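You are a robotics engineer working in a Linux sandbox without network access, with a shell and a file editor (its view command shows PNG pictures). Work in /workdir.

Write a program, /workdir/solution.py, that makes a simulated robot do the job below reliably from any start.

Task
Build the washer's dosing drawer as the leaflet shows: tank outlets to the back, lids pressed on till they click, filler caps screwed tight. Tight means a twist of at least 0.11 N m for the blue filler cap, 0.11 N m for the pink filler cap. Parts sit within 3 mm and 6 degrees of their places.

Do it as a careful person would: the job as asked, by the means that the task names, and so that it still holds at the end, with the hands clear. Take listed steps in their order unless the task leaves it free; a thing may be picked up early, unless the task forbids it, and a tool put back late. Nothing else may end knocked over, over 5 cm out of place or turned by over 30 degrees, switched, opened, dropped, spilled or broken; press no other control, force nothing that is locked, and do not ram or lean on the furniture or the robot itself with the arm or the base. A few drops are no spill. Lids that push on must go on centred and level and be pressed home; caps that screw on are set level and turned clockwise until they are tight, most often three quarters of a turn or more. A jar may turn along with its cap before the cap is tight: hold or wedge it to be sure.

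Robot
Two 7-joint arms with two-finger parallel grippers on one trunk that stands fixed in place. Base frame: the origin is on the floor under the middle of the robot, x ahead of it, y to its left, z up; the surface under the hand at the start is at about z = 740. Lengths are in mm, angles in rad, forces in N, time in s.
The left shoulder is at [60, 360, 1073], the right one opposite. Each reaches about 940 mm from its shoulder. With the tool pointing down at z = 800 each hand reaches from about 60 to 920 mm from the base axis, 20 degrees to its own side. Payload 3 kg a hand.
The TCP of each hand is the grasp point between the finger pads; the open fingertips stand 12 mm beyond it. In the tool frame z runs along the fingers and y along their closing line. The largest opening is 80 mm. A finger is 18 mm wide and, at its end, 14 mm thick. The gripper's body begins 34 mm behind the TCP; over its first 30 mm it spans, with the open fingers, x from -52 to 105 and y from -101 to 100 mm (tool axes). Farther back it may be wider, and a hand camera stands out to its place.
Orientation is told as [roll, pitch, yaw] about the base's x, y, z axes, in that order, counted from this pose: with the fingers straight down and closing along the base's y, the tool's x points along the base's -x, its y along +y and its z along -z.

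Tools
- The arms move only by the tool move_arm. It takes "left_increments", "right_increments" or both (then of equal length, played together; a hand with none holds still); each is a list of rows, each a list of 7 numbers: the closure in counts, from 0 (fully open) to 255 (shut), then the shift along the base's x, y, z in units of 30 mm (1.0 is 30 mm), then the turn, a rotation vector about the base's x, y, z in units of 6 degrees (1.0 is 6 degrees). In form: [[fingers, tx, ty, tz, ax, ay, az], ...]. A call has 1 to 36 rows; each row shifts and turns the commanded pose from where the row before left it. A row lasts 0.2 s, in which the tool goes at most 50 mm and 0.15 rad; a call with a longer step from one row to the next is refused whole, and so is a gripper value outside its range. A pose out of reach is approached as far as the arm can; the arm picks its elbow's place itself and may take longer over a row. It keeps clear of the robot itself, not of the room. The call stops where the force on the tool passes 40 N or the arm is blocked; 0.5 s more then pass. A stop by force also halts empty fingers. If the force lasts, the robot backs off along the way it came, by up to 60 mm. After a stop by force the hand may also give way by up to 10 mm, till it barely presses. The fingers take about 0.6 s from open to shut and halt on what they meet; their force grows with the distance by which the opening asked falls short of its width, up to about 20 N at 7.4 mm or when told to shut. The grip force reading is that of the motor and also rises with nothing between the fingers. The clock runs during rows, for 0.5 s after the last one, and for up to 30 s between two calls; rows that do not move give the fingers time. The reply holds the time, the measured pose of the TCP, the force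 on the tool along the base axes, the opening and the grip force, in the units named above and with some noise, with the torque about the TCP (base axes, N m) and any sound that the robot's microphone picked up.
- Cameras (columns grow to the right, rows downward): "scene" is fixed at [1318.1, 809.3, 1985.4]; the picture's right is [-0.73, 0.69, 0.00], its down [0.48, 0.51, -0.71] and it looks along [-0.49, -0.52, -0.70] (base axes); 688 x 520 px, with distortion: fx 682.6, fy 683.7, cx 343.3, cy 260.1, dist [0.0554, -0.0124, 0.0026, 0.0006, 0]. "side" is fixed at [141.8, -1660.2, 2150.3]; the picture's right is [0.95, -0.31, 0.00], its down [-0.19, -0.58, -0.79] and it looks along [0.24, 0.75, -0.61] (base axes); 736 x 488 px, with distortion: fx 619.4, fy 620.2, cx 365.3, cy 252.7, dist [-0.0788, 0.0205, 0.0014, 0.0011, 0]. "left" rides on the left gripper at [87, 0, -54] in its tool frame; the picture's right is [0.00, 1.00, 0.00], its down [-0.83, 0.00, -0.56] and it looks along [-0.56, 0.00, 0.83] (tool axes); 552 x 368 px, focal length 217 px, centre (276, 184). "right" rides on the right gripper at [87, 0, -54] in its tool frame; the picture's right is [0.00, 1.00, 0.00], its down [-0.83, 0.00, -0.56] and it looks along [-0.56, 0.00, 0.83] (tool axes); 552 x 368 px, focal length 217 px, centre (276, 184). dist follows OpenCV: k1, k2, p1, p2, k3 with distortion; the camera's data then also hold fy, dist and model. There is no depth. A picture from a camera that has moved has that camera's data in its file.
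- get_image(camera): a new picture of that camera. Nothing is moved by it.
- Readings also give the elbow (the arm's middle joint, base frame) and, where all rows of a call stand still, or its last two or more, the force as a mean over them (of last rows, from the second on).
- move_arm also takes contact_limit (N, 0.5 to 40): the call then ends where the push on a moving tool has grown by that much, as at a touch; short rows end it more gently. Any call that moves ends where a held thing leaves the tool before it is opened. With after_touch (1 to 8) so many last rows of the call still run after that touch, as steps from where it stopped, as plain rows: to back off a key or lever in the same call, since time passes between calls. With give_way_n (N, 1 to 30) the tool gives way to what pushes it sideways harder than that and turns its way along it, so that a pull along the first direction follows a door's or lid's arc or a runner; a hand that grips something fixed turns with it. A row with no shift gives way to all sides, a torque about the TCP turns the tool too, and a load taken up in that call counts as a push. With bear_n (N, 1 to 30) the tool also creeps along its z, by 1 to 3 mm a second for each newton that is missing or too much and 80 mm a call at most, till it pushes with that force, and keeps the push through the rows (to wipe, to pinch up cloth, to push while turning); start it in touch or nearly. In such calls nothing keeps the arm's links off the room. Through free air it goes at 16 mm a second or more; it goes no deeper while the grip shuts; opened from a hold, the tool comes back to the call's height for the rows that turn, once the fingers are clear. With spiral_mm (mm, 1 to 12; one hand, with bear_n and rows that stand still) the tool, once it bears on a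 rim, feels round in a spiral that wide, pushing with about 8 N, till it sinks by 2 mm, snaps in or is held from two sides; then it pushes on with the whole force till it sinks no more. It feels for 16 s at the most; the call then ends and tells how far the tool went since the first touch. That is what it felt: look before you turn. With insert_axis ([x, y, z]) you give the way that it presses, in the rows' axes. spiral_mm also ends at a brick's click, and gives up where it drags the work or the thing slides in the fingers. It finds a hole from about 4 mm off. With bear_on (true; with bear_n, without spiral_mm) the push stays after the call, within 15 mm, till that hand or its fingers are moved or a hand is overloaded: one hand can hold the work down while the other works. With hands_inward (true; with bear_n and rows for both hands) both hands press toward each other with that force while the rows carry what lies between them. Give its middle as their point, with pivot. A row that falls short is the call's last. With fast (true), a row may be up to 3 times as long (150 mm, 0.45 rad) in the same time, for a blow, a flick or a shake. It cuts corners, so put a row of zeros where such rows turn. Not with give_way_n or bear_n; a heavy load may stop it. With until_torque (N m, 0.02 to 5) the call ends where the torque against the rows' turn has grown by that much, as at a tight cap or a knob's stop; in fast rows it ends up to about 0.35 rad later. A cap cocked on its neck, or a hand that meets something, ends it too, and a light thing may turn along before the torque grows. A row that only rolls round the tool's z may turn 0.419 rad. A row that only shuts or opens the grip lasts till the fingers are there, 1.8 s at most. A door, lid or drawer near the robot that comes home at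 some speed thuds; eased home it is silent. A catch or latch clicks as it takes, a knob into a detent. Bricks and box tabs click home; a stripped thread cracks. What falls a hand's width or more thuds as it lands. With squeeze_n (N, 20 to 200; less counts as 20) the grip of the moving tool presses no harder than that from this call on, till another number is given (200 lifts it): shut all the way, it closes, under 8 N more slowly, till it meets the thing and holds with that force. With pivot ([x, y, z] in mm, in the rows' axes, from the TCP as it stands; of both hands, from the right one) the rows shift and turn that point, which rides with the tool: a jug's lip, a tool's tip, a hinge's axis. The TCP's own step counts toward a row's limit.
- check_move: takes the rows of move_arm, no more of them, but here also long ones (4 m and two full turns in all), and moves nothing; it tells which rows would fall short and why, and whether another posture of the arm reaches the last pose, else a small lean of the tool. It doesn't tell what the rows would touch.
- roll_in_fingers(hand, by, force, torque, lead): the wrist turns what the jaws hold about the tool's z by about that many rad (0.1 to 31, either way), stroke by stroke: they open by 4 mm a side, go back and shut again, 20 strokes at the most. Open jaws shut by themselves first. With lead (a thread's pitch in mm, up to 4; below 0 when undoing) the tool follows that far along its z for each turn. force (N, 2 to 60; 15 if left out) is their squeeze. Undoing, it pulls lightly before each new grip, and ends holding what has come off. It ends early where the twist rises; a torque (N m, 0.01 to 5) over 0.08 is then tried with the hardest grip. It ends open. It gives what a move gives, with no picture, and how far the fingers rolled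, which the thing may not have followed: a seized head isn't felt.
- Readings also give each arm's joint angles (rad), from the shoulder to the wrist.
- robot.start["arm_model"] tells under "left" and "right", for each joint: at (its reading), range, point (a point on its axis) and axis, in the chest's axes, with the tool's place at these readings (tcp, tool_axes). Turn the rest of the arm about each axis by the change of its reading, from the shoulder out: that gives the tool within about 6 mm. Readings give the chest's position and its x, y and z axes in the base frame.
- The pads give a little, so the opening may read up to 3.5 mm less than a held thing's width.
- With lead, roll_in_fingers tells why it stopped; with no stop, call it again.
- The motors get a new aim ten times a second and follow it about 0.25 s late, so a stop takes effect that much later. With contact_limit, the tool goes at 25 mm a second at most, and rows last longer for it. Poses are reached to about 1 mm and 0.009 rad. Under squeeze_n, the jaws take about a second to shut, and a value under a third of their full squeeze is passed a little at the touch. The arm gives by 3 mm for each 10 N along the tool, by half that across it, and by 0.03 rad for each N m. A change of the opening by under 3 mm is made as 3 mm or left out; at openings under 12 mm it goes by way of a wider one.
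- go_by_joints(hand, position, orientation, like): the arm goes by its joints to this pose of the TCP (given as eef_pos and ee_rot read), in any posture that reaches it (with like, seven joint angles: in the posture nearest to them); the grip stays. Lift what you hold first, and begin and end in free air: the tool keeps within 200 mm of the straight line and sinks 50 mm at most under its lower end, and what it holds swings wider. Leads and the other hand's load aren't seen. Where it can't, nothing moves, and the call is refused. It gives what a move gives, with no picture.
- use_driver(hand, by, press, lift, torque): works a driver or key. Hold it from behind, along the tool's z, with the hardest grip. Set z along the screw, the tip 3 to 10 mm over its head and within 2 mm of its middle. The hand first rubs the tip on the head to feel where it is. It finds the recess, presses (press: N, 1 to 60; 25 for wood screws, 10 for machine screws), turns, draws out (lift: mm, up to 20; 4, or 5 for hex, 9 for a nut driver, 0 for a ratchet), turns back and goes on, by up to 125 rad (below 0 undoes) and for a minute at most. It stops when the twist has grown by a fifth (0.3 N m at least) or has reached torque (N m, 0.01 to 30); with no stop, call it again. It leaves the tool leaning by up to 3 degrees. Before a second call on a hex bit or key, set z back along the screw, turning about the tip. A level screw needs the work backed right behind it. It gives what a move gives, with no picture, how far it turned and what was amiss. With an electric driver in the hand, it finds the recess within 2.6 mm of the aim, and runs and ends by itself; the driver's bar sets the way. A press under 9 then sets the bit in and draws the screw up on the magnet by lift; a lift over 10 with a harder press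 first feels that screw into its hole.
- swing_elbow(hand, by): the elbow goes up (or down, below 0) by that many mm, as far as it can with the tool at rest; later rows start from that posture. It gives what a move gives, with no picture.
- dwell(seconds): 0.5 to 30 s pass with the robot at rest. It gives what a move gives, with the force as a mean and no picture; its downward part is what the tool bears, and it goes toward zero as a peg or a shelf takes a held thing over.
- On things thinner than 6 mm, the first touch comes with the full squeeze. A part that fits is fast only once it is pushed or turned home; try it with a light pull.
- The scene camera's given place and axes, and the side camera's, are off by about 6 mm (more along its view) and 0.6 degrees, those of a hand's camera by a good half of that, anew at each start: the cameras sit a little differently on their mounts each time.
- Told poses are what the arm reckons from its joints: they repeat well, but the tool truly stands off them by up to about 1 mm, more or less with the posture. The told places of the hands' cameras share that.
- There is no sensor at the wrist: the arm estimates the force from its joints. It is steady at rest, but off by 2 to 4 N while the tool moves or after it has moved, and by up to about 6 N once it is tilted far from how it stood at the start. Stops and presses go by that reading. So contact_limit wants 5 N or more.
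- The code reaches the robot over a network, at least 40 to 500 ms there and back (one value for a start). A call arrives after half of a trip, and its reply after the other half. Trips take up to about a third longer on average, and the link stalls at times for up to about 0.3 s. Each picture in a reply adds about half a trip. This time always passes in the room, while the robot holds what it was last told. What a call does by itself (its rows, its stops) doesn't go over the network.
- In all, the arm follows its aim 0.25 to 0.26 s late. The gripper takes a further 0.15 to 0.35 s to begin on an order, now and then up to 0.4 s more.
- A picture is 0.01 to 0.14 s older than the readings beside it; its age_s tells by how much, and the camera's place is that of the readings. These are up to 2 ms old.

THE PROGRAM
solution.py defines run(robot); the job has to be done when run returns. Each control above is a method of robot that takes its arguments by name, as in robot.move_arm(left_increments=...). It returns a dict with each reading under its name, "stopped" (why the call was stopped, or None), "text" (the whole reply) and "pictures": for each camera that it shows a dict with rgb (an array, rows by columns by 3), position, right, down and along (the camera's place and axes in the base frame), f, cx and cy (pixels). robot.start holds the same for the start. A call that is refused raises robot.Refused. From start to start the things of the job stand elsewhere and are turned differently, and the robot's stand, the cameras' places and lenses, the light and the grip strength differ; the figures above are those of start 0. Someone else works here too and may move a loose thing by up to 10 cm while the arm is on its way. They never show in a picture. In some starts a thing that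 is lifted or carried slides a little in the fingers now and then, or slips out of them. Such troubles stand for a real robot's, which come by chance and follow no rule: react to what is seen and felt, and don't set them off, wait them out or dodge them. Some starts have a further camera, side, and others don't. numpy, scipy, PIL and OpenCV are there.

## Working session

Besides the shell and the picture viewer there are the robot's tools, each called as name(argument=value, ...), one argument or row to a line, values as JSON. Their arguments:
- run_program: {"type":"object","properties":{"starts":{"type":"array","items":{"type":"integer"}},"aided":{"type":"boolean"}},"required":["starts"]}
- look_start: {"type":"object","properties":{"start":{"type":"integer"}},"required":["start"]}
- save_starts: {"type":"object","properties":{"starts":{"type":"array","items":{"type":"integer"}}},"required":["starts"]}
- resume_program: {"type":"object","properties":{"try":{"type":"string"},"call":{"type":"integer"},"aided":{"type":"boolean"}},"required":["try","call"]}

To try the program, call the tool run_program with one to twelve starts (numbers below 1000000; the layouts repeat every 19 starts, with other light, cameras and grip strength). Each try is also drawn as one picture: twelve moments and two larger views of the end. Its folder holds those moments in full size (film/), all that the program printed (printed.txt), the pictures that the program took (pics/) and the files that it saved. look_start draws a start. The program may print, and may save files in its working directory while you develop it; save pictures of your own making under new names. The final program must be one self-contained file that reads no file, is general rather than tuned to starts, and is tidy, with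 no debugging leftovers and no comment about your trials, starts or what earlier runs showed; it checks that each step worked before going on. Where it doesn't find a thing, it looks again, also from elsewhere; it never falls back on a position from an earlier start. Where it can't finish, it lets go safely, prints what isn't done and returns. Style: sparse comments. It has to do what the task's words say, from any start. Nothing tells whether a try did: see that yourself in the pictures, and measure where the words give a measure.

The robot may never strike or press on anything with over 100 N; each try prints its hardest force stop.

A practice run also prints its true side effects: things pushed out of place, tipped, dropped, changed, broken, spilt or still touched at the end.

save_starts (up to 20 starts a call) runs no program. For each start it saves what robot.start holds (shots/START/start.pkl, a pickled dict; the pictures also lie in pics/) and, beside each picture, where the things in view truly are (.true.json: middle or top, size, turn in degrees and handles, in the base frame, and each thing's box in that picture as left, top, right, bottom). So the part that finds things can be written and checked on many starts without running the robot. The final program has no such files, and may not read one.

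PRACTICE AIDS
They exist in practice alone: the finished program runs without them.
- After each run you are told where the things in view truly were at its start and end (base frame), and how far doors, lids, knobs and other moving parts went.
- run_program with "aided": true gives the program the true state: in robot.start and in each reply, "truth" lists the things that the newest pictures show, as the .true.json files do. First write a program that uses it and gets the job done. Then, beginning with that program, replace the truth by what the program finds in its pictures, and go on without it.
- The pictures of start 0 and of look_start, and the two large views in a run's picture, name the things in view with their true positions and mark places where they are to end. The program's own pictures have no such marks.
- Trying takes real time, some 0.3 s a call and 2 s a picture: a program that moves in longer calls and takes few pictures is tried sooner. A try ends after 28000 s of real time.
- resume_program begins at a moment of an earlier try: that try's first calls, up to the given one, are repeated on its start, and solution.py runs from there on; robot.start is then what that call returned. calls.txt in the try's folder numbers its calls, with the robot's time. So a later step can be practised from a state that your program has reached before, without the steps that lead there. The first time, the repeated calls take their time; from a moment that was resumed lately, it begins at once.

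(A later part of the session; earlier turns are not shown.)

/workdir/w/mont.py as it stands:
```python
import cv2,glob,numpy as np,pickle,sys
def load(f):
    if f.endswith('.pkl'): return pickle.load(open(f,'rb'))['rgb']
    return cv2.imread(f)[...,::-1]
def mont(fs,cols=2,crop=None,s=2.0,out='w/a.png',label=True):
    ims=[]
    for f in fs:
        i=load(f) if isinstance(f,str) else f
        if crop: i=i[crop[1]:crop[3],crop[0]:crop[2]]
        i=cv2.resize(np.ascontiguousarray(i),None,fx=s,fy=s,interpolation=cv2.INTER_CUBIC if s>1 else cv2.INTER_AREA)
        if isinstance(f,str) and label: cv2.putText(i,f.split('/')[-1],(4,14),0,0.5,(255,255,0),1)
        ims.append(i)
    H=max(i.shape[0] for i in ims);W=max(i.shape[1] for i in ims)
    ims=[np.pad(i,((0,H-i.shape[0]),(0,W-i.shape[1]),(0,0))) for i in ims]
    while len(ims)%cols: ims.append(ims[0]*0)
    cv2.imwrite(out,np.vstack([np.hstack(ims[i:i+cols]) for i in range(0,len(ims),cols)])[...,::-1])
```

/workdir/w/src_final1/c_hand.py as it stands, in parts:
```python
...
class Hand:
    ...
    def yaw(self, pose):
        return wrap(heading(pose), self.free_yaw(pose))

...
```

run_program(
  starts=[49,50,51,52,53,54],
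)

```text
start 49: the program ran to its end; ended at 639 s after 341 calls; force stops 0; side effects: none; picture: runs/062_start49/film.png
truly, at the start (base frame, mm): drawer tub middle [687.0, -83.0, 758.0], turned -1.0 degrees; blue tank middle [665.0, 142.0, 774.0], turned -90.0 degrees; filter tube middle [603.0, 307.0, 768.0], turned -90.0 degrees; level float middle [660.0, 304.0, 752.0], turned -90.0 degrees; pink tank middle [635.0, -290.0, 774.0], turned -89.0 degrees; filter tube middle [578.0, -457.0, 768.0], turned -89.0 degrees; level float middle [635.0, -452.0, 752.0], turned -89.0 degrees; gel flap middle [754.0, -305.0, 768.0], turned -89.0 degrees; drawer front middle [789.0, 221.0, 779.0], turned -90.0 degrees; blue tank lid middle [657.0, 228.0, 755.0], turned -90.0 degrees; blue filler cap middle [723.0, 304.0, 751.0], turned -90.0 degrees; pink tank lid middle [630.0, -376.0, 755.0], turned -89.0 degrees; pink filler cap middle [698.0, -450.0, 751.0], turned -89.0 degrees; softener parts tray middle [672.0, -367.0, 748.0], turned -89.0 degrees; detergent parts tray middle [699.0, 220.0, 746.0], turned -90.0 degrees
truly, at the end (base frame, mm): drawer tub middle [618.0, -73.0, 758.0], turned -90.0 degrees; blue tank middle [631.0, -13.0, 774.0], turned -91.0 degrees; filter tube middle [660.0, -13.0, 772.0], turned -121.0 degrees; level float middle [592.0, -12.0, 756.0], turned -135.0 degrees; pink tank middle [630.0, -134.0, 774.0], turned -90.0 degrees; filter tube middle [658.0, -134.0, 772.0], turned -57.0 degrees; level float middle [591.0, -134.0, 756.0], turned -93.0 degrees; gel flap middle [605.0, -74.0, 768.0], turned -90.0 degrees; drawer front middle [534.0, -73.0, 776.0], turned -90.0 degrees; blue tank lid middle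 [624.0, -12.0, 811.0], turned -91.0 degrees; blue filler cap middle [624.0, -12.0, 820.0], turned 59.0 degrees; pink tank lid middle [623.0, -134.0, 811.0], turned -90.0 degrees; pink filler cap middle [623.0, -134.0, 820.0], turned 62.0 degrees; softener parts tray middle [672.0, -367.0, 748.0], turned -89.0 degrees; detergent parts tray middle [699.0, 220.0, 746.0], turned -90.0 degrees
truly, parts that move: green mailer left front ear turns from 90 (shut) to 0 (open) degrees: -0 at the start, -0 to -0 on the way, -0 at the end; green mailer front wall turns from 90 (shut) to 0 (open) degrees: 0 at the start, 0 to 0 on the way, 0 at the end; green mailer right front ear turns from 90 (shut) to 0 (open) degrees: -0 at the start, -0 to -0 on the way, -0 at the end
The drawer is built.

start 50: the program ran to its end; ended at 845 s after 362 calls; force stops 0; side effects: none; picture: runs/062_start50/film.png
truly, at the start (base frame, mm): drawer tub middle [664.0, 1.0, 758.0], turned 157.0 degrees; blue tank middle [661.0, 209.0, 774.0], turned -71.0 degrees; filter tube middle [550.0, 347.0, 768.0], turned -71.0 degrees; level float middle [605.0, 361.0, 752.0], turned -71.0 degrees; pink tank middle [570.0, -242.0, 774.0], turned -86.0 degrees; filter tube middle [520.0, -412.0, 768.0], turned -86.0 degrees; level float middle [577.0, -404.0, 752.0], turned -86.0 degrees; gel flap middle [689.0, -253.0, 768.0], turned -86.0 degrees; drawer front middle [754.0, 324.0, 779.0], turned -71.0 degrees; blue tank lid middle [626.0, 288.0, 755.0], turned -71.0 degrees; blue filler cap middle [665.0, 382.0, 751.0], turned -71.0 degrees; pink tank lid middle [568.0, -329.0, 755.0], turned -86.0 degrees; pink filler cap middle [661.0, -399.0, 751.0], turned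 133.0 degrees; detergent parts tray middle [669.0, 294.0, 746.0], turned -71.0 degrees; softener parts tray middle [609.0, -318.0, 748.0], turned -86.0 degrees
truly, at the end (base frame, mm): drawer tub middle [576.0, -11.0, 758.0], turned -91.0 degrees; blue tank middle [589.0, 49.0, 774.0], turned -91.0 degrees; filter tube middle [618.0, 49.0, 772.0], turned -102.0 degrees; level float middle [551.0, 50.0, 756.0], turned -147.0 degrees; pink tank middle [587.0, -73.0, 774.0], turned -91.0 degrees; filter tube middle [616.0, -73.0, 772.0], turned -57.0 degrees; level float middle [548.0, -72.0, 756.0], turned -72.0 degrees; gel flap middle [562.0, -12.0, 768.0], turned -91.0 degrees; drawer front middle [492.0, -10.0, 776.0], turned -91.0 degrees; blue tank lid middle [582.0, 50.0, 812.0], turned -91.0 degrees; blue filler cap middle [582.0, 50.0, 821.0], turned 63.0 degrees; pink tank lid middle [580.0, -72.0, 811.0], turned -91.0 degrees; pink filler cap middle [580.0, -72.0, 820.0], turned -78.0 degrees; softener parts tray middle [609.0, -318.0, 748.0], turned -86.0 degrees; detergent parts tray middle [669.0, 294.0, 746.0], turned -71.0 degrees
Setback: the blue tank slipped out of the fingers.
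The drawer is built.

start 51: the program ran to its end; ended at 735 s after 371 calls; force stops 0; side effects: none; picture: runs/062_start51/film.png
truly, at the start (base frame, mm): drawer tub middle [613.0, 14.0, 758.0], turned -142.0 degrees; blue tank middle [608.0, 253.0, 774.0], turned -88.0 degrees; filter tube middle [543.0, 417.0, 768.0], turned -88.0 degrees; level float middle [600.0, 415.0, 752.0], turned -88.0 degrees; pink tank middle [590.0, -192.0, 774.0], turned -90.0 degrees; filter tube middle [530.0, -358.0, 768.0], turned -90.0 degrees; level float middle [587.0, -354.0, 752.0], turned -90.0 degrees; gel flap middle [709.0, -210.0, 768.0], turned -90.0 degrees; drawer front middle [730.0, 335.0, 779.0], turned -88.0 degrees; blue tank lid middle [598.0, 339.0, 755.0], turned -88.0 degrees; blue filler cap middle [663.0, 417.0, 751.0], turned -88.0 degrees; pink tank lid middle [615.0, -293.0, 755.0], turned -95.0 degrees; pink filler cap middle [650.0, -354.0, 751.0], turned -90.0 degrees; softener parts tray middle [625.0, -270.0, 748.0], turned -90.0 degrees; detergent parts tray middle [640.0, 332.0, 746.0], turned -88.0 degrees
truly, at the end (base frame, mm): drawer tub middle [571.0, 30.0, 758.0], turned -92.0 degrees; blue tank middle [585.0, 91.0, 774.0], turned -93.0 degrees; level float middle [545.0, 93.0, 756.0], turned -104.0 degrees; pink tank middle [582.0, -31.0, 774.0], turned -93.0 degrees; filter tube middle [611.0, -32.0, 772.0], turned -59.0 degrees; level float middle [542.0, -29.0, 756.0], turned -78.0 degrees; gel flap middle [557.0, 31.0, 768.0], turned -92.0 degrees; drawer front middle [487.0, 34.0, 776.0], turned -92.0 degrees; blue tank lid middle [578.0, 91.0, 812.0], turned -93.0 degrees; blue filler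 cap middle [578.0, 91.0, 821.0], turned 59.0 degrees; pink tank lid middle [574.0, -31.0, 812.0], turned -93.0 degrees; pink filler cap middle [574.0, -31.0, 821.0], turned 58.0 degrees; detergent parts tray middle [640.0, 332.0, 746.0], turned -88.0 degrees; softener parts tray middle [625.0, -270.0, 748.0], turned -90.0 degrees
truly, parts that move: green mailer front wall turns from 90 (shut) to 0 (open) degrees: 0 at the start, 0 to 0 on the way, 0 at the end; green mailer right front ear turns from 90 (shut) to 0 (open) degrees: -0 at the start, -0 to -0 on the way, -0 at the end; green mailer right inner wall turns from 90 (shut) to 0 (open) degrees: 0 at the start, 0 to 0 on the way, 0 at the end
Setback: the left hand does not get there.
The drawer is built.

start 52: the program ran to its end; ended at 715 s after 336 calls; force stops 0; side effects: none; picture: runs/062_start52/film.png
truly, at the start (base frame, mm): drawer tub middle [668.0, -111.0, 758.0], turned 152.0 degrees; blue tank middle [667.0, 103.0, 774.0], turned -86.0 degrees; filter tube middle [596.0, 265.0, 768.0], turned -86.0 degrees; level float middle [653.0, 265.0, 752.0], turned -86.0 degrees; pink tank middle [659.0, -337.0, 774.0], turned -92.0 degrees; filter tube middle [593.0, -501.0, 768.0], turned -92.0 degrees; level float middle [650.0, -499.0, 752.0], turned -92.0 degrees; gel flap middle [777.0, -359.0, 768.0], turned -92.0 degrees; drawer front middle [786.0, 190.0, 779.0], turned -86.0 degrees; blue tank lid middle [654.0, 189.0, 755.0], turned -86.0 degrees; blue filler cap middle [716.0, 269.0, 751.0], turned -86.0 degrees; pink tank lid middle [649.0, -423.0, 755.0], turned -92.0 degrees; pink filler cap middle [700.0, -503.0, 751.0], turned -78.0 degrees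; detergent parts tray middle [697.0, 184.0, 746.0], turned -86.0 degrees; softener parts tray middle [691.0, -417.0, 748.0], turned -92.0 degrees
truly, at the end (base frame, mm): drawer tub middle [631.0, -116.0, 758.0], turned -91.0 degrees; blue tank middle [645.0, -55.0, 774.0], turned -92.0 degrees; pink tank middle [642.0, -177.0, 774.0], turned -92.0 degrees; filter tube middle [671.0, -178.0, 772.0], turned -62.0 degrees; level float middle [604.0, -176.0, 756.0], turned -111.0 degrees; gel flap middle [617.0, -116.0, 768.0], turned -91.0 degrees; drawer front middle [547.0, -114.0, 776.0], turned -91.0 degrees; blue tank lid middle [637.0, -55.0, 811.0], turned -92.0 degrees; blue filler cap middle [637.0, -55.0, 820.0], turned 62.0 degrees; pink tank lid middle [635.0, -177.0, 811.0], turned -92.0 degrees; pink filler cap middle [635.0, -177.0, 820.0], turned 70.0 degrees; softener parts tray middle [691.0, -417.0, 748.0], turned -92.0 degrees; detergent parts tray middle [697.0, 184.0, 746.0], turned -86.0 degrees
truly, parts that move: green mailer right front ear turns from 90 (shut) to 0 (open) degrees: -0 at the start, -0 to -0 on the way, -0 at the end
The drawer is built.

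start 53: the program ran to its end; ended at 687 s after 335 calls; force stops 0; side effects: none; picture: runs/062_start53/film.png
truly, at the start (base frame, mm): drawer tub middle [724.0, 11.0, 758.0], turned -147.0 degrees; blue tank middle [708.0, 240.0, 774.0], turned -77.0 degrees; filter tube middle [611.0, 387.0, 768.0], turned -77.0 degrees; level float middle [668.0, 397.0, 752.0], turned -77.0 degrees; pink tank middle [680.0, -186.0, 774.0], turned -94.0 degrees; filter tube middle [608.0, -347.0, 768.0], turned -94.0 degrees; level float middle [665.0, -347.0, 752.0], turned -94.0 degrees; gel flap middle [797.0, -212.0, 768.0], turned -94.0 degrees; drawer front middle [811.0, 344.0, 779.0], turned -77.0 degrees; blue tank lid middle [681.0, 322.0, 755.0], turned -77.0 degrees; blue filler cap middle [729.0, 411.0, 751.0], turned -77.0 degrees; pink tank lid middle [667.0, -271.0, 755.0], turned -94.0 degrees; pink filler cap middle [761.0, -346.0, 751.0], turned -63.0 degrees; softener parts tray middle [709.0, -266.0, 748.0], turned -94.0 degrees; detergent parts tray middle [724.0, 324.0, 746.0], turned -77.0 degrees
truly, at the end (base frame, mm): drawer tub middle [656.0, 28.0, 758.0], turned -91.0 degrees; blue tank middle [669.0, 89.0, 774.0], turned -91.0 degrees; filter tube middle [698.0, 88.0, 772.0], turned -106.0 degrees; level float middle [630.0, 90.0, 756.0], turned -107.0 degrees; pink tank middle [668.0, -33.0, 774.0], turned -91.0 degrees; filter tube middle [696.0, -33.0, 772.0], turned -69.0 degrees; level float middle [628.0, -32.0, 756.0], turned -81.0 degrees; gel flap middle [643.0, 29.0, 768.0], turned -91.0 degrees; drawer front middle [572.0, 30.0, 776.0], turned -91.0 degrees; blue tank lid middle [662.0, 89.0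, 811.0], turned -91.0 degrees; blue filler cap middle [662.0, 89.0, 820.0], turned 57.0 degrees; pink tank lid middle [660.0, -33.0, 811.0], turned -91.0 degrees; pink filler cap middle [660.0, -33.0, 820.0], turned 131.0 degrees; detergent parts tray middle [724.0, 323.0, 746.0], turned -77.0 degrees; softener parts tray middle [709.0, -266.0, 748.0], turned -94.0 degrees
truly, parts that move: green mailer left front ear turns from 90 (shut) to 0 (open) degrees: -0 at the start, -0 to -0 on the way, -0 at the end; green mailer front wall turns from 90 (shut) to 0 (open) degrees: 0 at the start, 0 to 0 on the way, 0 at the end; green mailer right front ear turns from 90 (shut) to 0 (open) degrees: -0 at the start, -0 to -0 on the way, -0 at the end; green mailer right inner wall turns from 90 (shut) to 0 (open) degrees: 0 at the start, 0 to 0 on the way, 0 at the end
The drawer is built.

start 54: the program ran to its end; ended at 652 s after 339 calls; force stops 0; side effects: none; picture: runs/062_start54/film.png
truly, at the start (base frame, mm): drawer tub middle [736.0, -70.0, 758.0], turned 26.0 degrees; blue tank middle [610.0, 144.0, 774.0], turned -100.0 degrees; filter tube middle [580.0, 318.0, 768.0], turned -100.0 degrees; level float middle [635.0, 304.0, 752.0], turned -100.0 degrees; pink tank middle [640.0, -292.0, 774.0], turned -90.0 degrees; filter tube middle [580.0, -458.0, 768.0], turned -90.0 degrees; level float middle [637.0, -454.0, 752.0], turned -90.0 degrees; gel flap middle [758.0, -310.0, 768.0], turned -90.0 degrees; drawer front middle [747.0, 199.0, 779.0], turned -100.0 degrees; blue tank lid middle [618.0, 230.0, 755.0], turned -100.0 degrees; blue filler cap middle [697.0, 293.0, 751.0], turned -100.0 degrees; pink tank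 lid middle [633.0, -378.0, 755.0], turned -90.0 degrees; pink filler cap middle [700.0, -454.0, 751.0], turned -90.0 degrees; detergent parts tray middle [658.0, 215.0, 746.0], turned -100.0 degrees; softener parts tray middle [675.0, -370.0, 748.0], turned -90.0 degrees
truly, at the end (base frame, mm): drawer tub middle [602.0, -76.0, 758.0], turned -92.0 degrees; blue tank middle [617.0, -15.0, 774.0], turned -92.0 degrees; pink tank middle [612.0, -137.0, 774.0], turned -92.0 degrees; filter tube middle [641.0, -138.0, 772.0], turned -62.0 degrees; level float middle [574.0, -136.0, 756.0], turned -80.0 degrees; gel flap middle [588.0, -75.0, 768.0], turned -92.0 degrees; drawer front middle [518.0, -73.0, 776.0], turned -92.0 degrees; blue tank lid middle [609.0, -15.0, 811.0], turned -92.0 degrees; blue filler cap middle [609.0, -15.0, 820.0], turned 62.0 degrees; pink tank lid middle [605.0, -137.0, 811.0], turned -92.0 degrees; pink filler cap middle [605.0, -137.0, 820.0], turned 58.0 degrees; softener parts tray middle [675.0, -370.0, 748.0], turned -90.0 degrees; detergent parts tray middle [658.0, 215.0, 746.0], turned -100.0 degrees
truly, parts that move: green mailer front wall turns from 90 (shut) to 0 (open) degrees: 0 at the start, 0 to 0 on the way, 0 at the end; green mailer right front ear turns from 90 (shut) to 0 (open) degrees: -0 at the start, -0 to -0 on the way, -0 at the end
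The drawer is built.
```

```bash
cd /workdir/runs; ls 061_start43/pics | tail -6; cat 061_start43/pics/$(ls 061_start43/pics | grep json | tail -1) | cut -c1-400
```

```text
365_left.json
365_left.png
373_left.json
373_left.png
375_left.json
375_left.png
{"position": [586.8, -62.5, 1016.7], "right": [0.0028, 1.0, 0.0023], "down": [0.8285, -0.0036, 0.5601], "along": [0.5601, 0.0004, -0.8285], "f": 217.2, "cx": 276.0, "cy": 184.0, "age_s": 0.11}
```

```bash
cd /workdir/runs; cat > /tmp/chk.py <<'E'
import glob,json,re,sys,numpy as np,cv2
sys.path.insert(0,'/workdir/w')
from mont import mont
caps={43:(-72,62,-24,172),44:(-79,70,-90,73),45:(-96,68,-85,64),46:(-73,61,-80,70),47:(-100,63,-93,71),48:(-83,65,-8,171),49:(-90,59,-89,62),50:(-71,63,133,-78),51:(-88,59,-90,58),52:(-86,62,-78,70),53:(-77,57,-63,131),54:(-100,62,-90,58)}
ims=[]
for D in sorted(glob.glob('061_*')+glob.glob('062_*')):
    k=int(D[-2:]); pics=[p for p in sorted(glob.glob(D+'/pics/*.json')) if '/000_' not in p and 'true' not in p]
    calls=[l.split() for l in open(D+'/calls.txt') if re.match(r'\d+ ',l)]
    n=0; rolls=[]
    for c in calls:
        n+=c[-1]=='get_image'
        if c[-1]=='roll_in_fingers': rolls.append(n-1)
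    assert n==len(pics),(n,len(pics))
    J=[json.load(open(p)) for p in pics]; yaw=lambda j:np.degrees(np.arctan2(j['right'][1],j['right'][0]))
    out=[]
    for i,r in enumerate(rolls):
        g=max(q for q in range(r) if J[q]['position'][2]<830)
        a,b=caps[k][2*i:2*i+2]
        out.append('%.0f'%(540+((a+yaw(J[r])-yaw(J[g])-540-b+180)%360-180)))
    print(k,'cap turns',out)
    if k in (43,45,51,52,54):
        low=[q for q in range(rolls[0]) if J[q]['position'][2]<830 and 'left' in pics[q]]
        lid=low[-2]; s=lid+1
        im=cv2.imread(pics[s][:-5]+'.png')[:,:,::-1]
        prev=[q for q in range(lid) if 'right' in pics[q]][-1]
        for q in (prev,):
            im=cv2.resize(cv2.imread(pics[q][:-5]+'.png')[0:330,90:460,::-1],None,fx=1.4,fy=1.4); cv2.putText(im,f'{k}:{q}',(4,18),0,.7,(255,0,0),2); ims.append(im)
mont(ims,3,None,1,'/workdir/w/a.png')
E
python3 /tmp/chk.py
```

```text
43 cap turns ['542', '540']
44 cap turns ['541', '542']
45 cap turns ['541', '541']
46 cap turns ['541', '540']
47 cap turns ['542', '541']
48 cap turns ['541', '540']
49 cap turns ['541', '540']
50 cap turns ['541', '541']
51 cap turns ['543', '542']
52 cap turns ['541', '541']
53 cap turns ['541', '541']
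54 cap turns ['542', '541']
```

View /workdir/w/a.png

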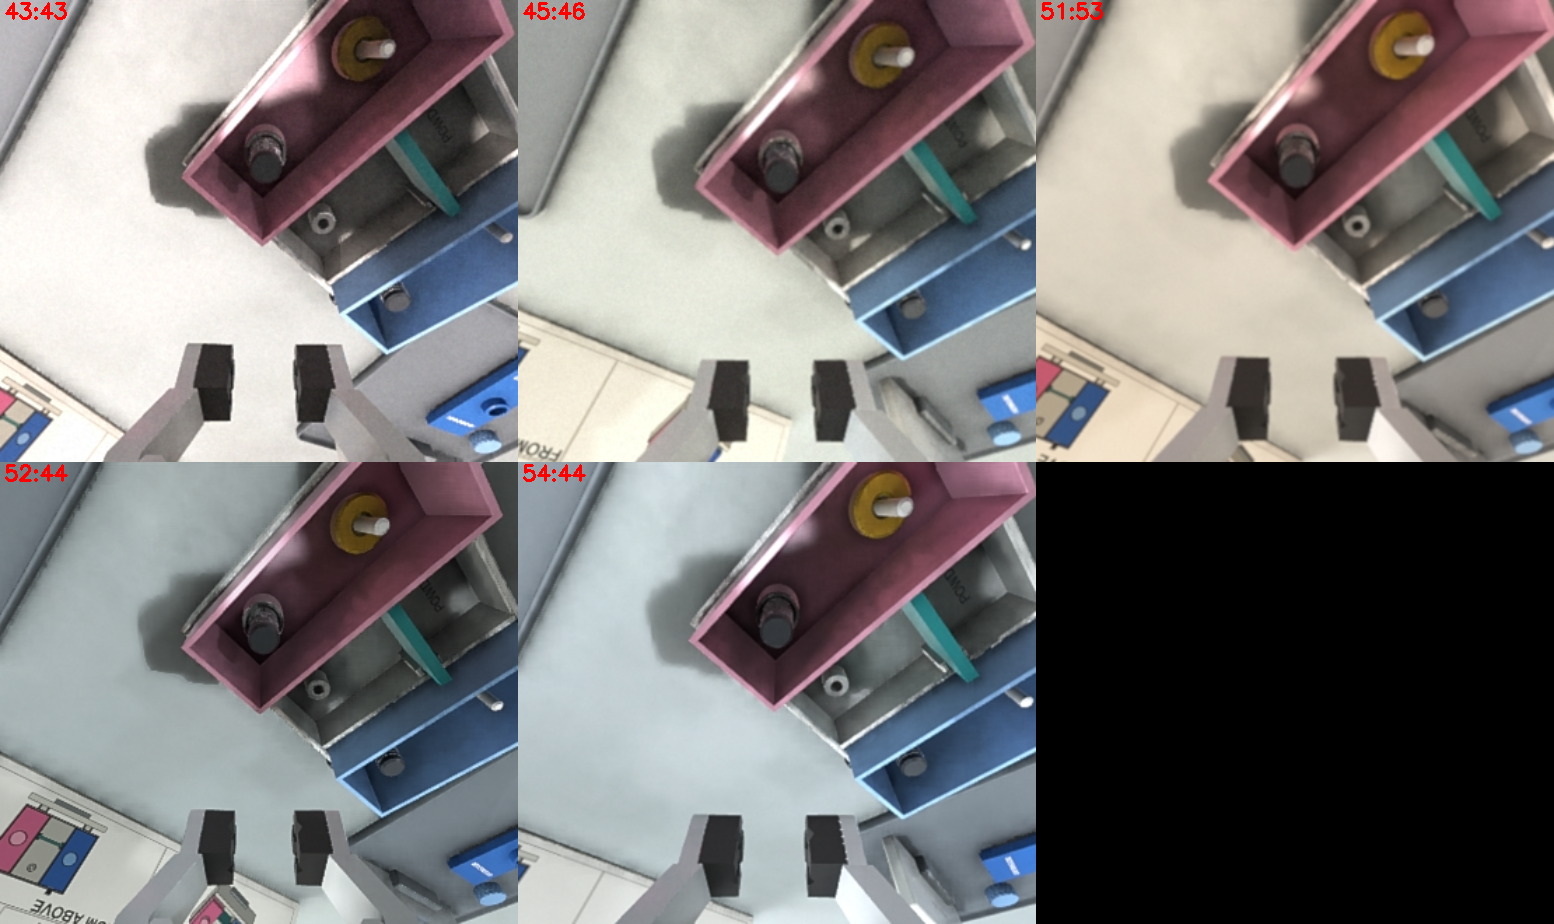

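View /workdir/runs/062_start51/film.png

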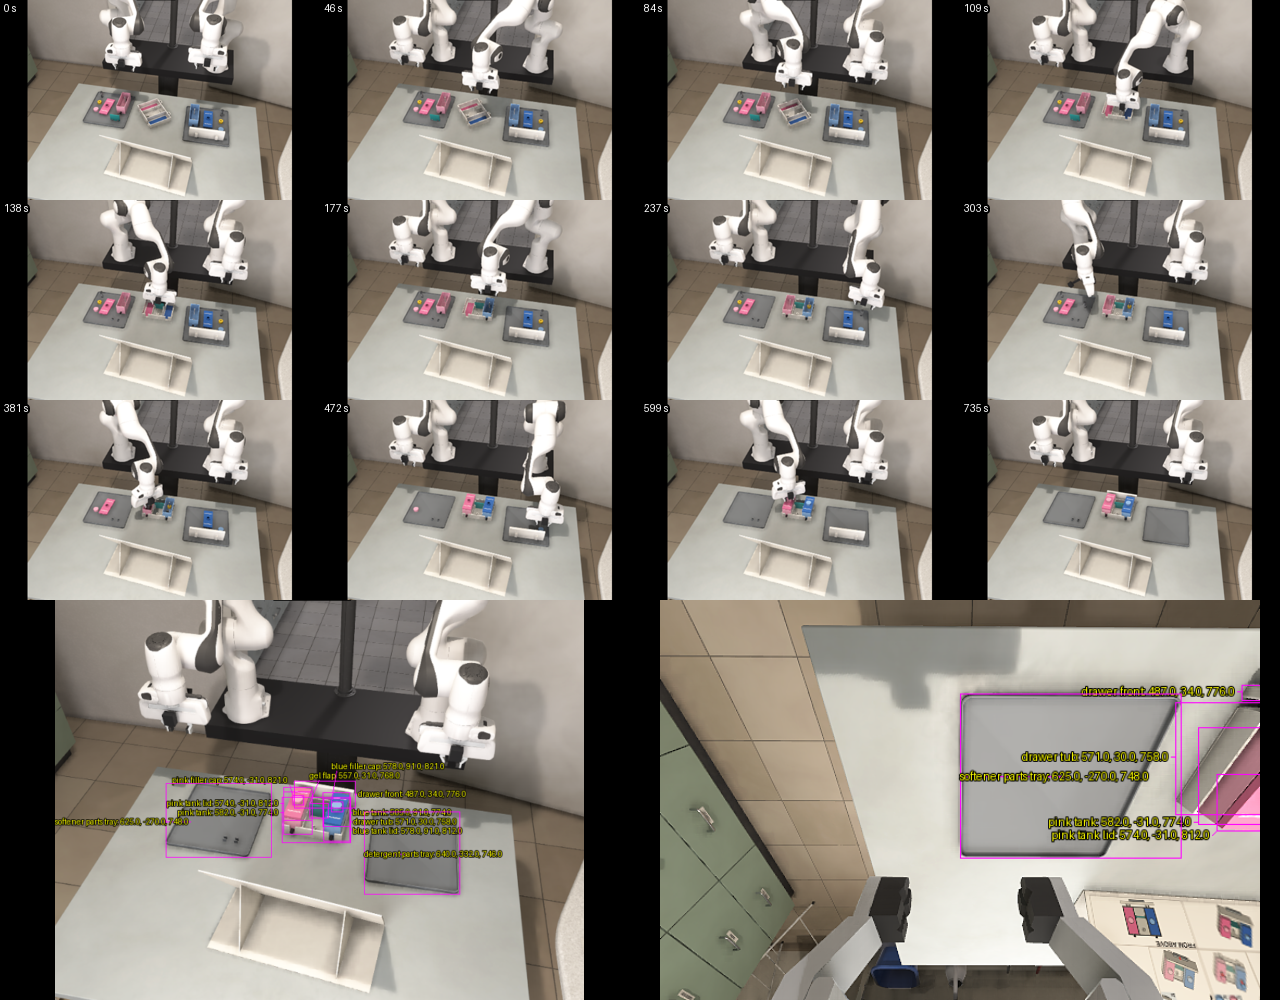

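```bash
cd /workdir; cmp solution.py w/final1.py && echo same; wc -l solution.py; cat /tmp/chk.py; for d in runs/061_start43 runs/061_start45 runs/062_start52 runs/062_start54; do echo $d; ls $d/pics | grep png | sed -n 30,50p | tr '\n' ' '; echo; cat $d/printed.txt | head -60; done
```

```text
same
1608 solution.py
import glob,json,re,sys,numpy as np,cv2
sys.path.insert(0,'/workdir/w')
from mont import mont
caps={43:(-72,62,-24,172),44:(-79,70,-90,73),45:(-96,68,-85,64),46:(-73,61,-80,70),47:(-100,63,-93,71),48:(-83,65,-8,171),49:(-90,59,-89,62),50:(-71,63,133,-78),51:(-88,59,-90,58),52:(-86,62,-78,70),53:(-77,57,-63,131),54:(-100,62,-90,58)}
ims=[]
for D in sorted(glob.glob('061_*')+glob.glob('062_*')):
    k=int(D[-2:]); pics=[p for p in sorted(glob.glob(D+'/pics/*.json')) if '/000_' not in p and 'true' not in p]
    calls=[l.split() for l in open(D+'/calls.txt') if re.match(r'\d+ ',l)]
    n=0; rolls=[]
    for c in calls:
        n+=c[-1]=='get_image'
        if c[-1]=='roll_in_fingers': rolls.append(n-1)
    assert n==len(pics),(n,len(pics))
    J=[json.load(open(p)) for p in pics]; yaw=lambda j:np.degrees(np.arctan2(j['right'][1],j['right'][0]))
    out=[]
    for i,r in enumerate(rolls):
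        g=max(q for q in range(r) if J[q]['position'][2]<830)
        a,b=caps[k][2*i:2*i+2]
        out.append('%.0f'%(540+((a+yaw(J[r])-yaw(J[g])-540-b+180)%360-180)))
    print(k,'cap turns',out)
    if k in (43,45,51,52,54):
        low=[q for q in range(rolls[0]) if J[q]['position'][2]<830 and 'left' in pics[q]]
        lid=low[-2]; s=lid+1
        im=cv2.imread(pics[s][:-5]+'.png')[:,:,::-1]
        prev=[q for q in range(lid) if 'right' in pics[q]][-1]
        for q in (prev,):
            im=cv2.resize(cv2.imread(pics[q][:-5]+'.png')[0:330,90:460,::-1],None,fx=1.4,fy=1.4); cv2.putText(im,f'{k}:{q}',(4,18),0,.7,(255,0,0),2); ims.append(im)
mont(ims,3,None,1,'/workdir/w/a.png')
runs/061_start43
112_right.png 114_right.png 122_right.png 127_left.png 132_left.png 135_left.png 142_left.png 146_left.png 151_left.png 154_left.png 161_left.png 166_right.png 171_right.png 174_right.png 181_right.png 185_right.png 190_right.png 192_right.png 200_right.png 205_left.png 210_left.png 
The drawer is built.
runs/061_start45
110_right.png 114_right.png 119_right.png 122_right.png 124_right.png 132_right.png 137_left.png 142_left.png 144_left.png 152_left.png 156_left.png 161_left.png 163_left.png 171_left.png 176_right.png 181_right.png 183_right.png 191_right.png 194_right.png 200_right.png 202_right.png 
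The drawer is built.
runs/062_start52
112_right.png 114_right.png 122_right.png 127_left.png 132_left.png 135_left.png 142_left.png 146_left.png 151_left.png 154_left.png 161_left.png 166_right.png 169_right.png 175_right.png 177_right.png 185_right.png 188_right.png 193_right.png 196_right.png 203_right.png 208_left.png 
The drawer is built.
runs/062_start54
109_right.png 112_right.png 120_right.png 124_left.png 130_left.png 132_left.png 140_left.png 144_left.png 149_left.png 151_left.png 159_left.png 164_right.png 169_right.png 171_right.png 174_right.png 181_right.png 185_right.png 190_right.png 192_right.png 200_right.png 204_left.png 
The drawer is built.
```

```bash
cd /workdir/runs; cat > /tmp/chk2.py <<'E'
import glob,json,sys,numpy as np,cv2
sys.path.insert(0,'/workdir/w')
from mont import mont
ims=[]
for D,idx in (('061_start43',43),('061_start45',46),('062_start52',44),('062_start54',44)):
    pics=[p for p in sorted(glob.glob(D+'/pics/*.json')) if '/000_' not in p and 'true' not in p]
    L=[q for q in range(idx) if 'left' in pics[q]][-8:]
    for q in (L[2],L[3],L[7]):
        im=cv2.resize(cv2.imread(pics[q][:-5]+'.png')[0:330,90:460,::-1],None,fx=1.3,fy=1.3); cv2.putText(im,f'{D[-2:]}:{q}',(4,18),0,.7,(255,0,0),2); ims.append(im)
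mont(ims,3,None,1,'/workdir/w/a.png')
E
python3 /tmp/chk2.py; cd /workdir; grep -nE "open\(|pickle|imwrite|np\.load|truth|np\.save" solution.py
```

```text
(no output)
```

View /workdir/w/a.png

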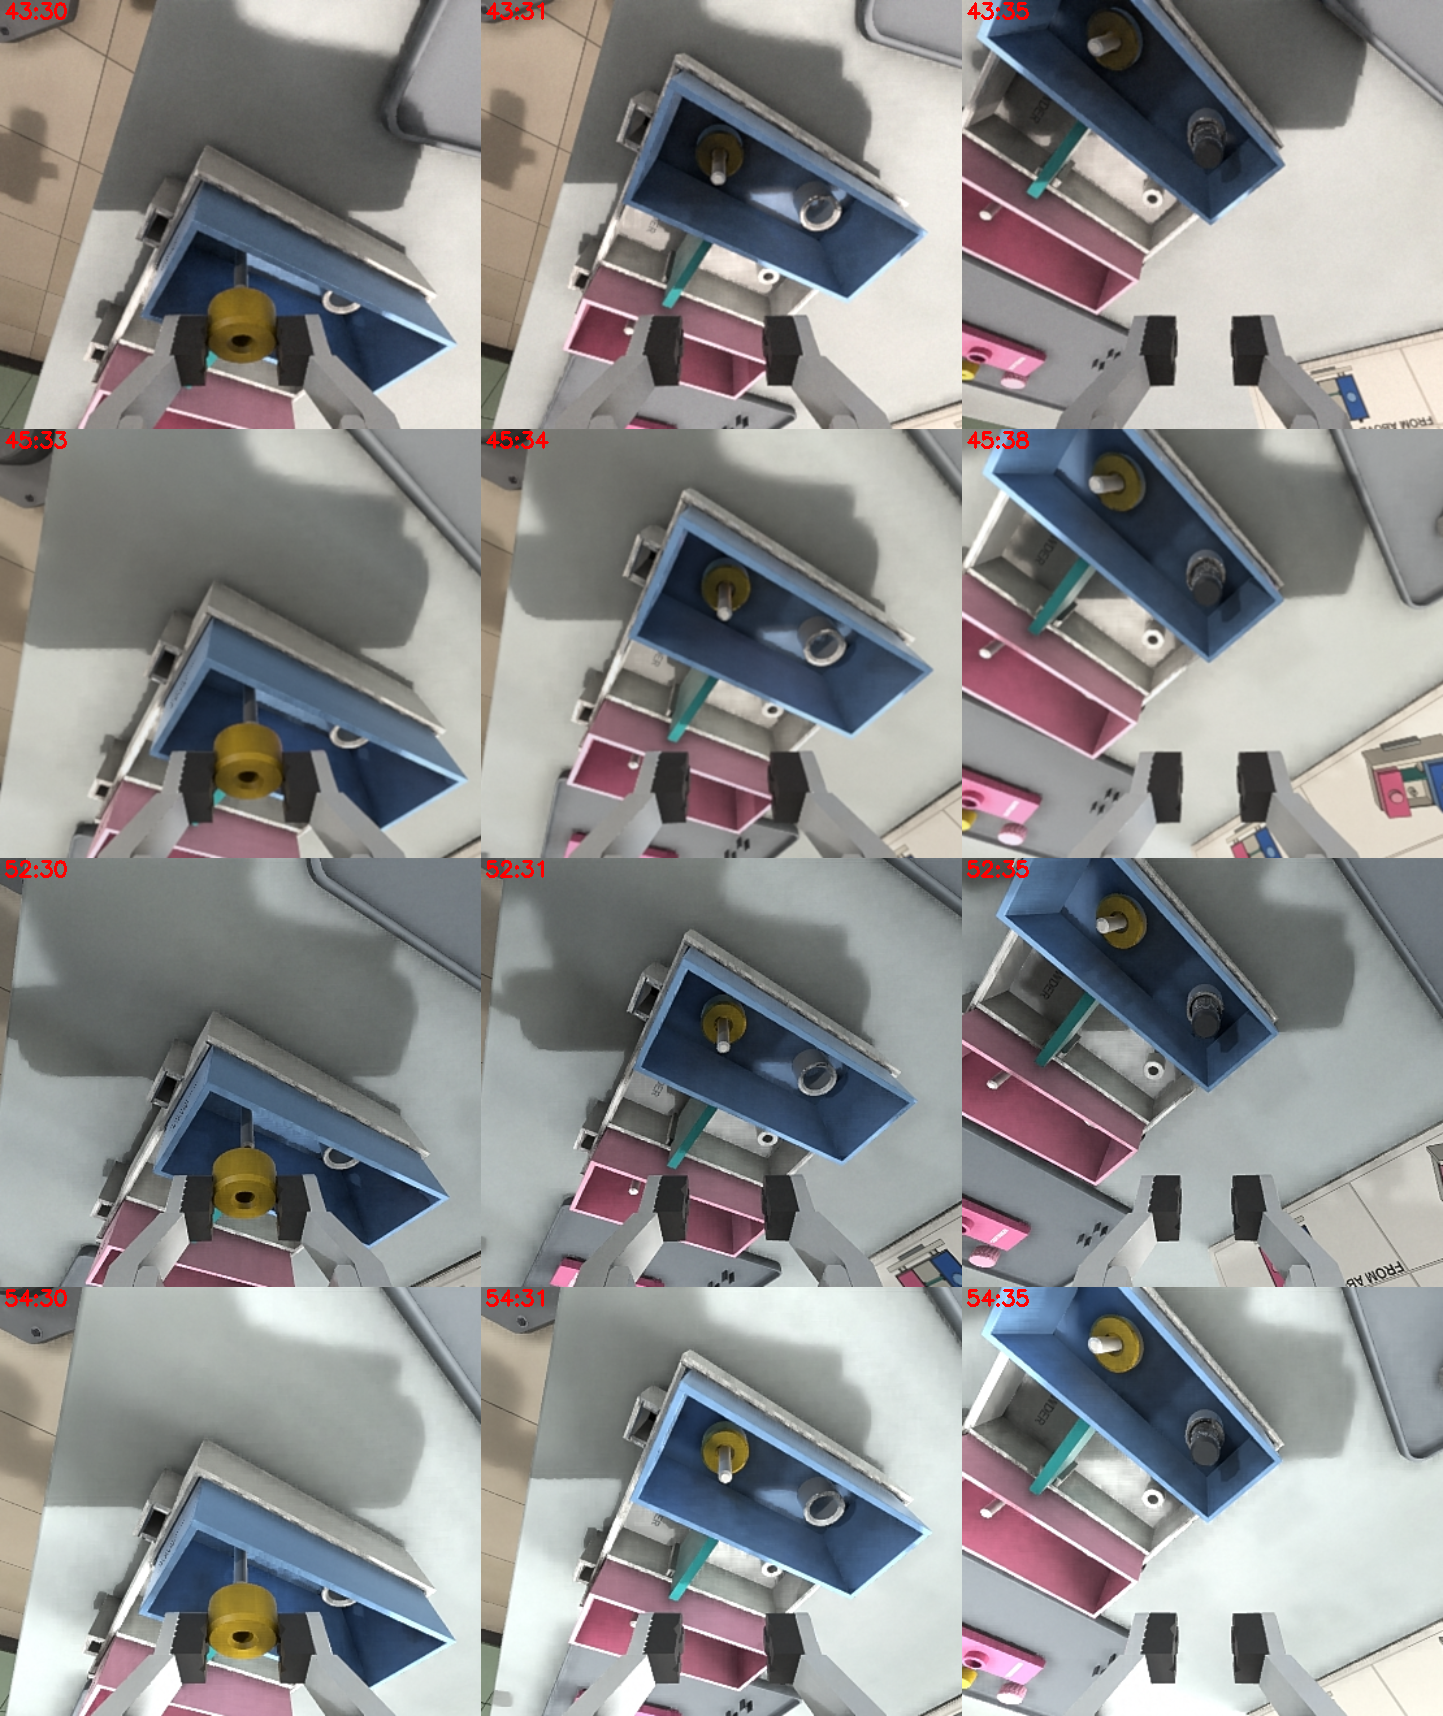

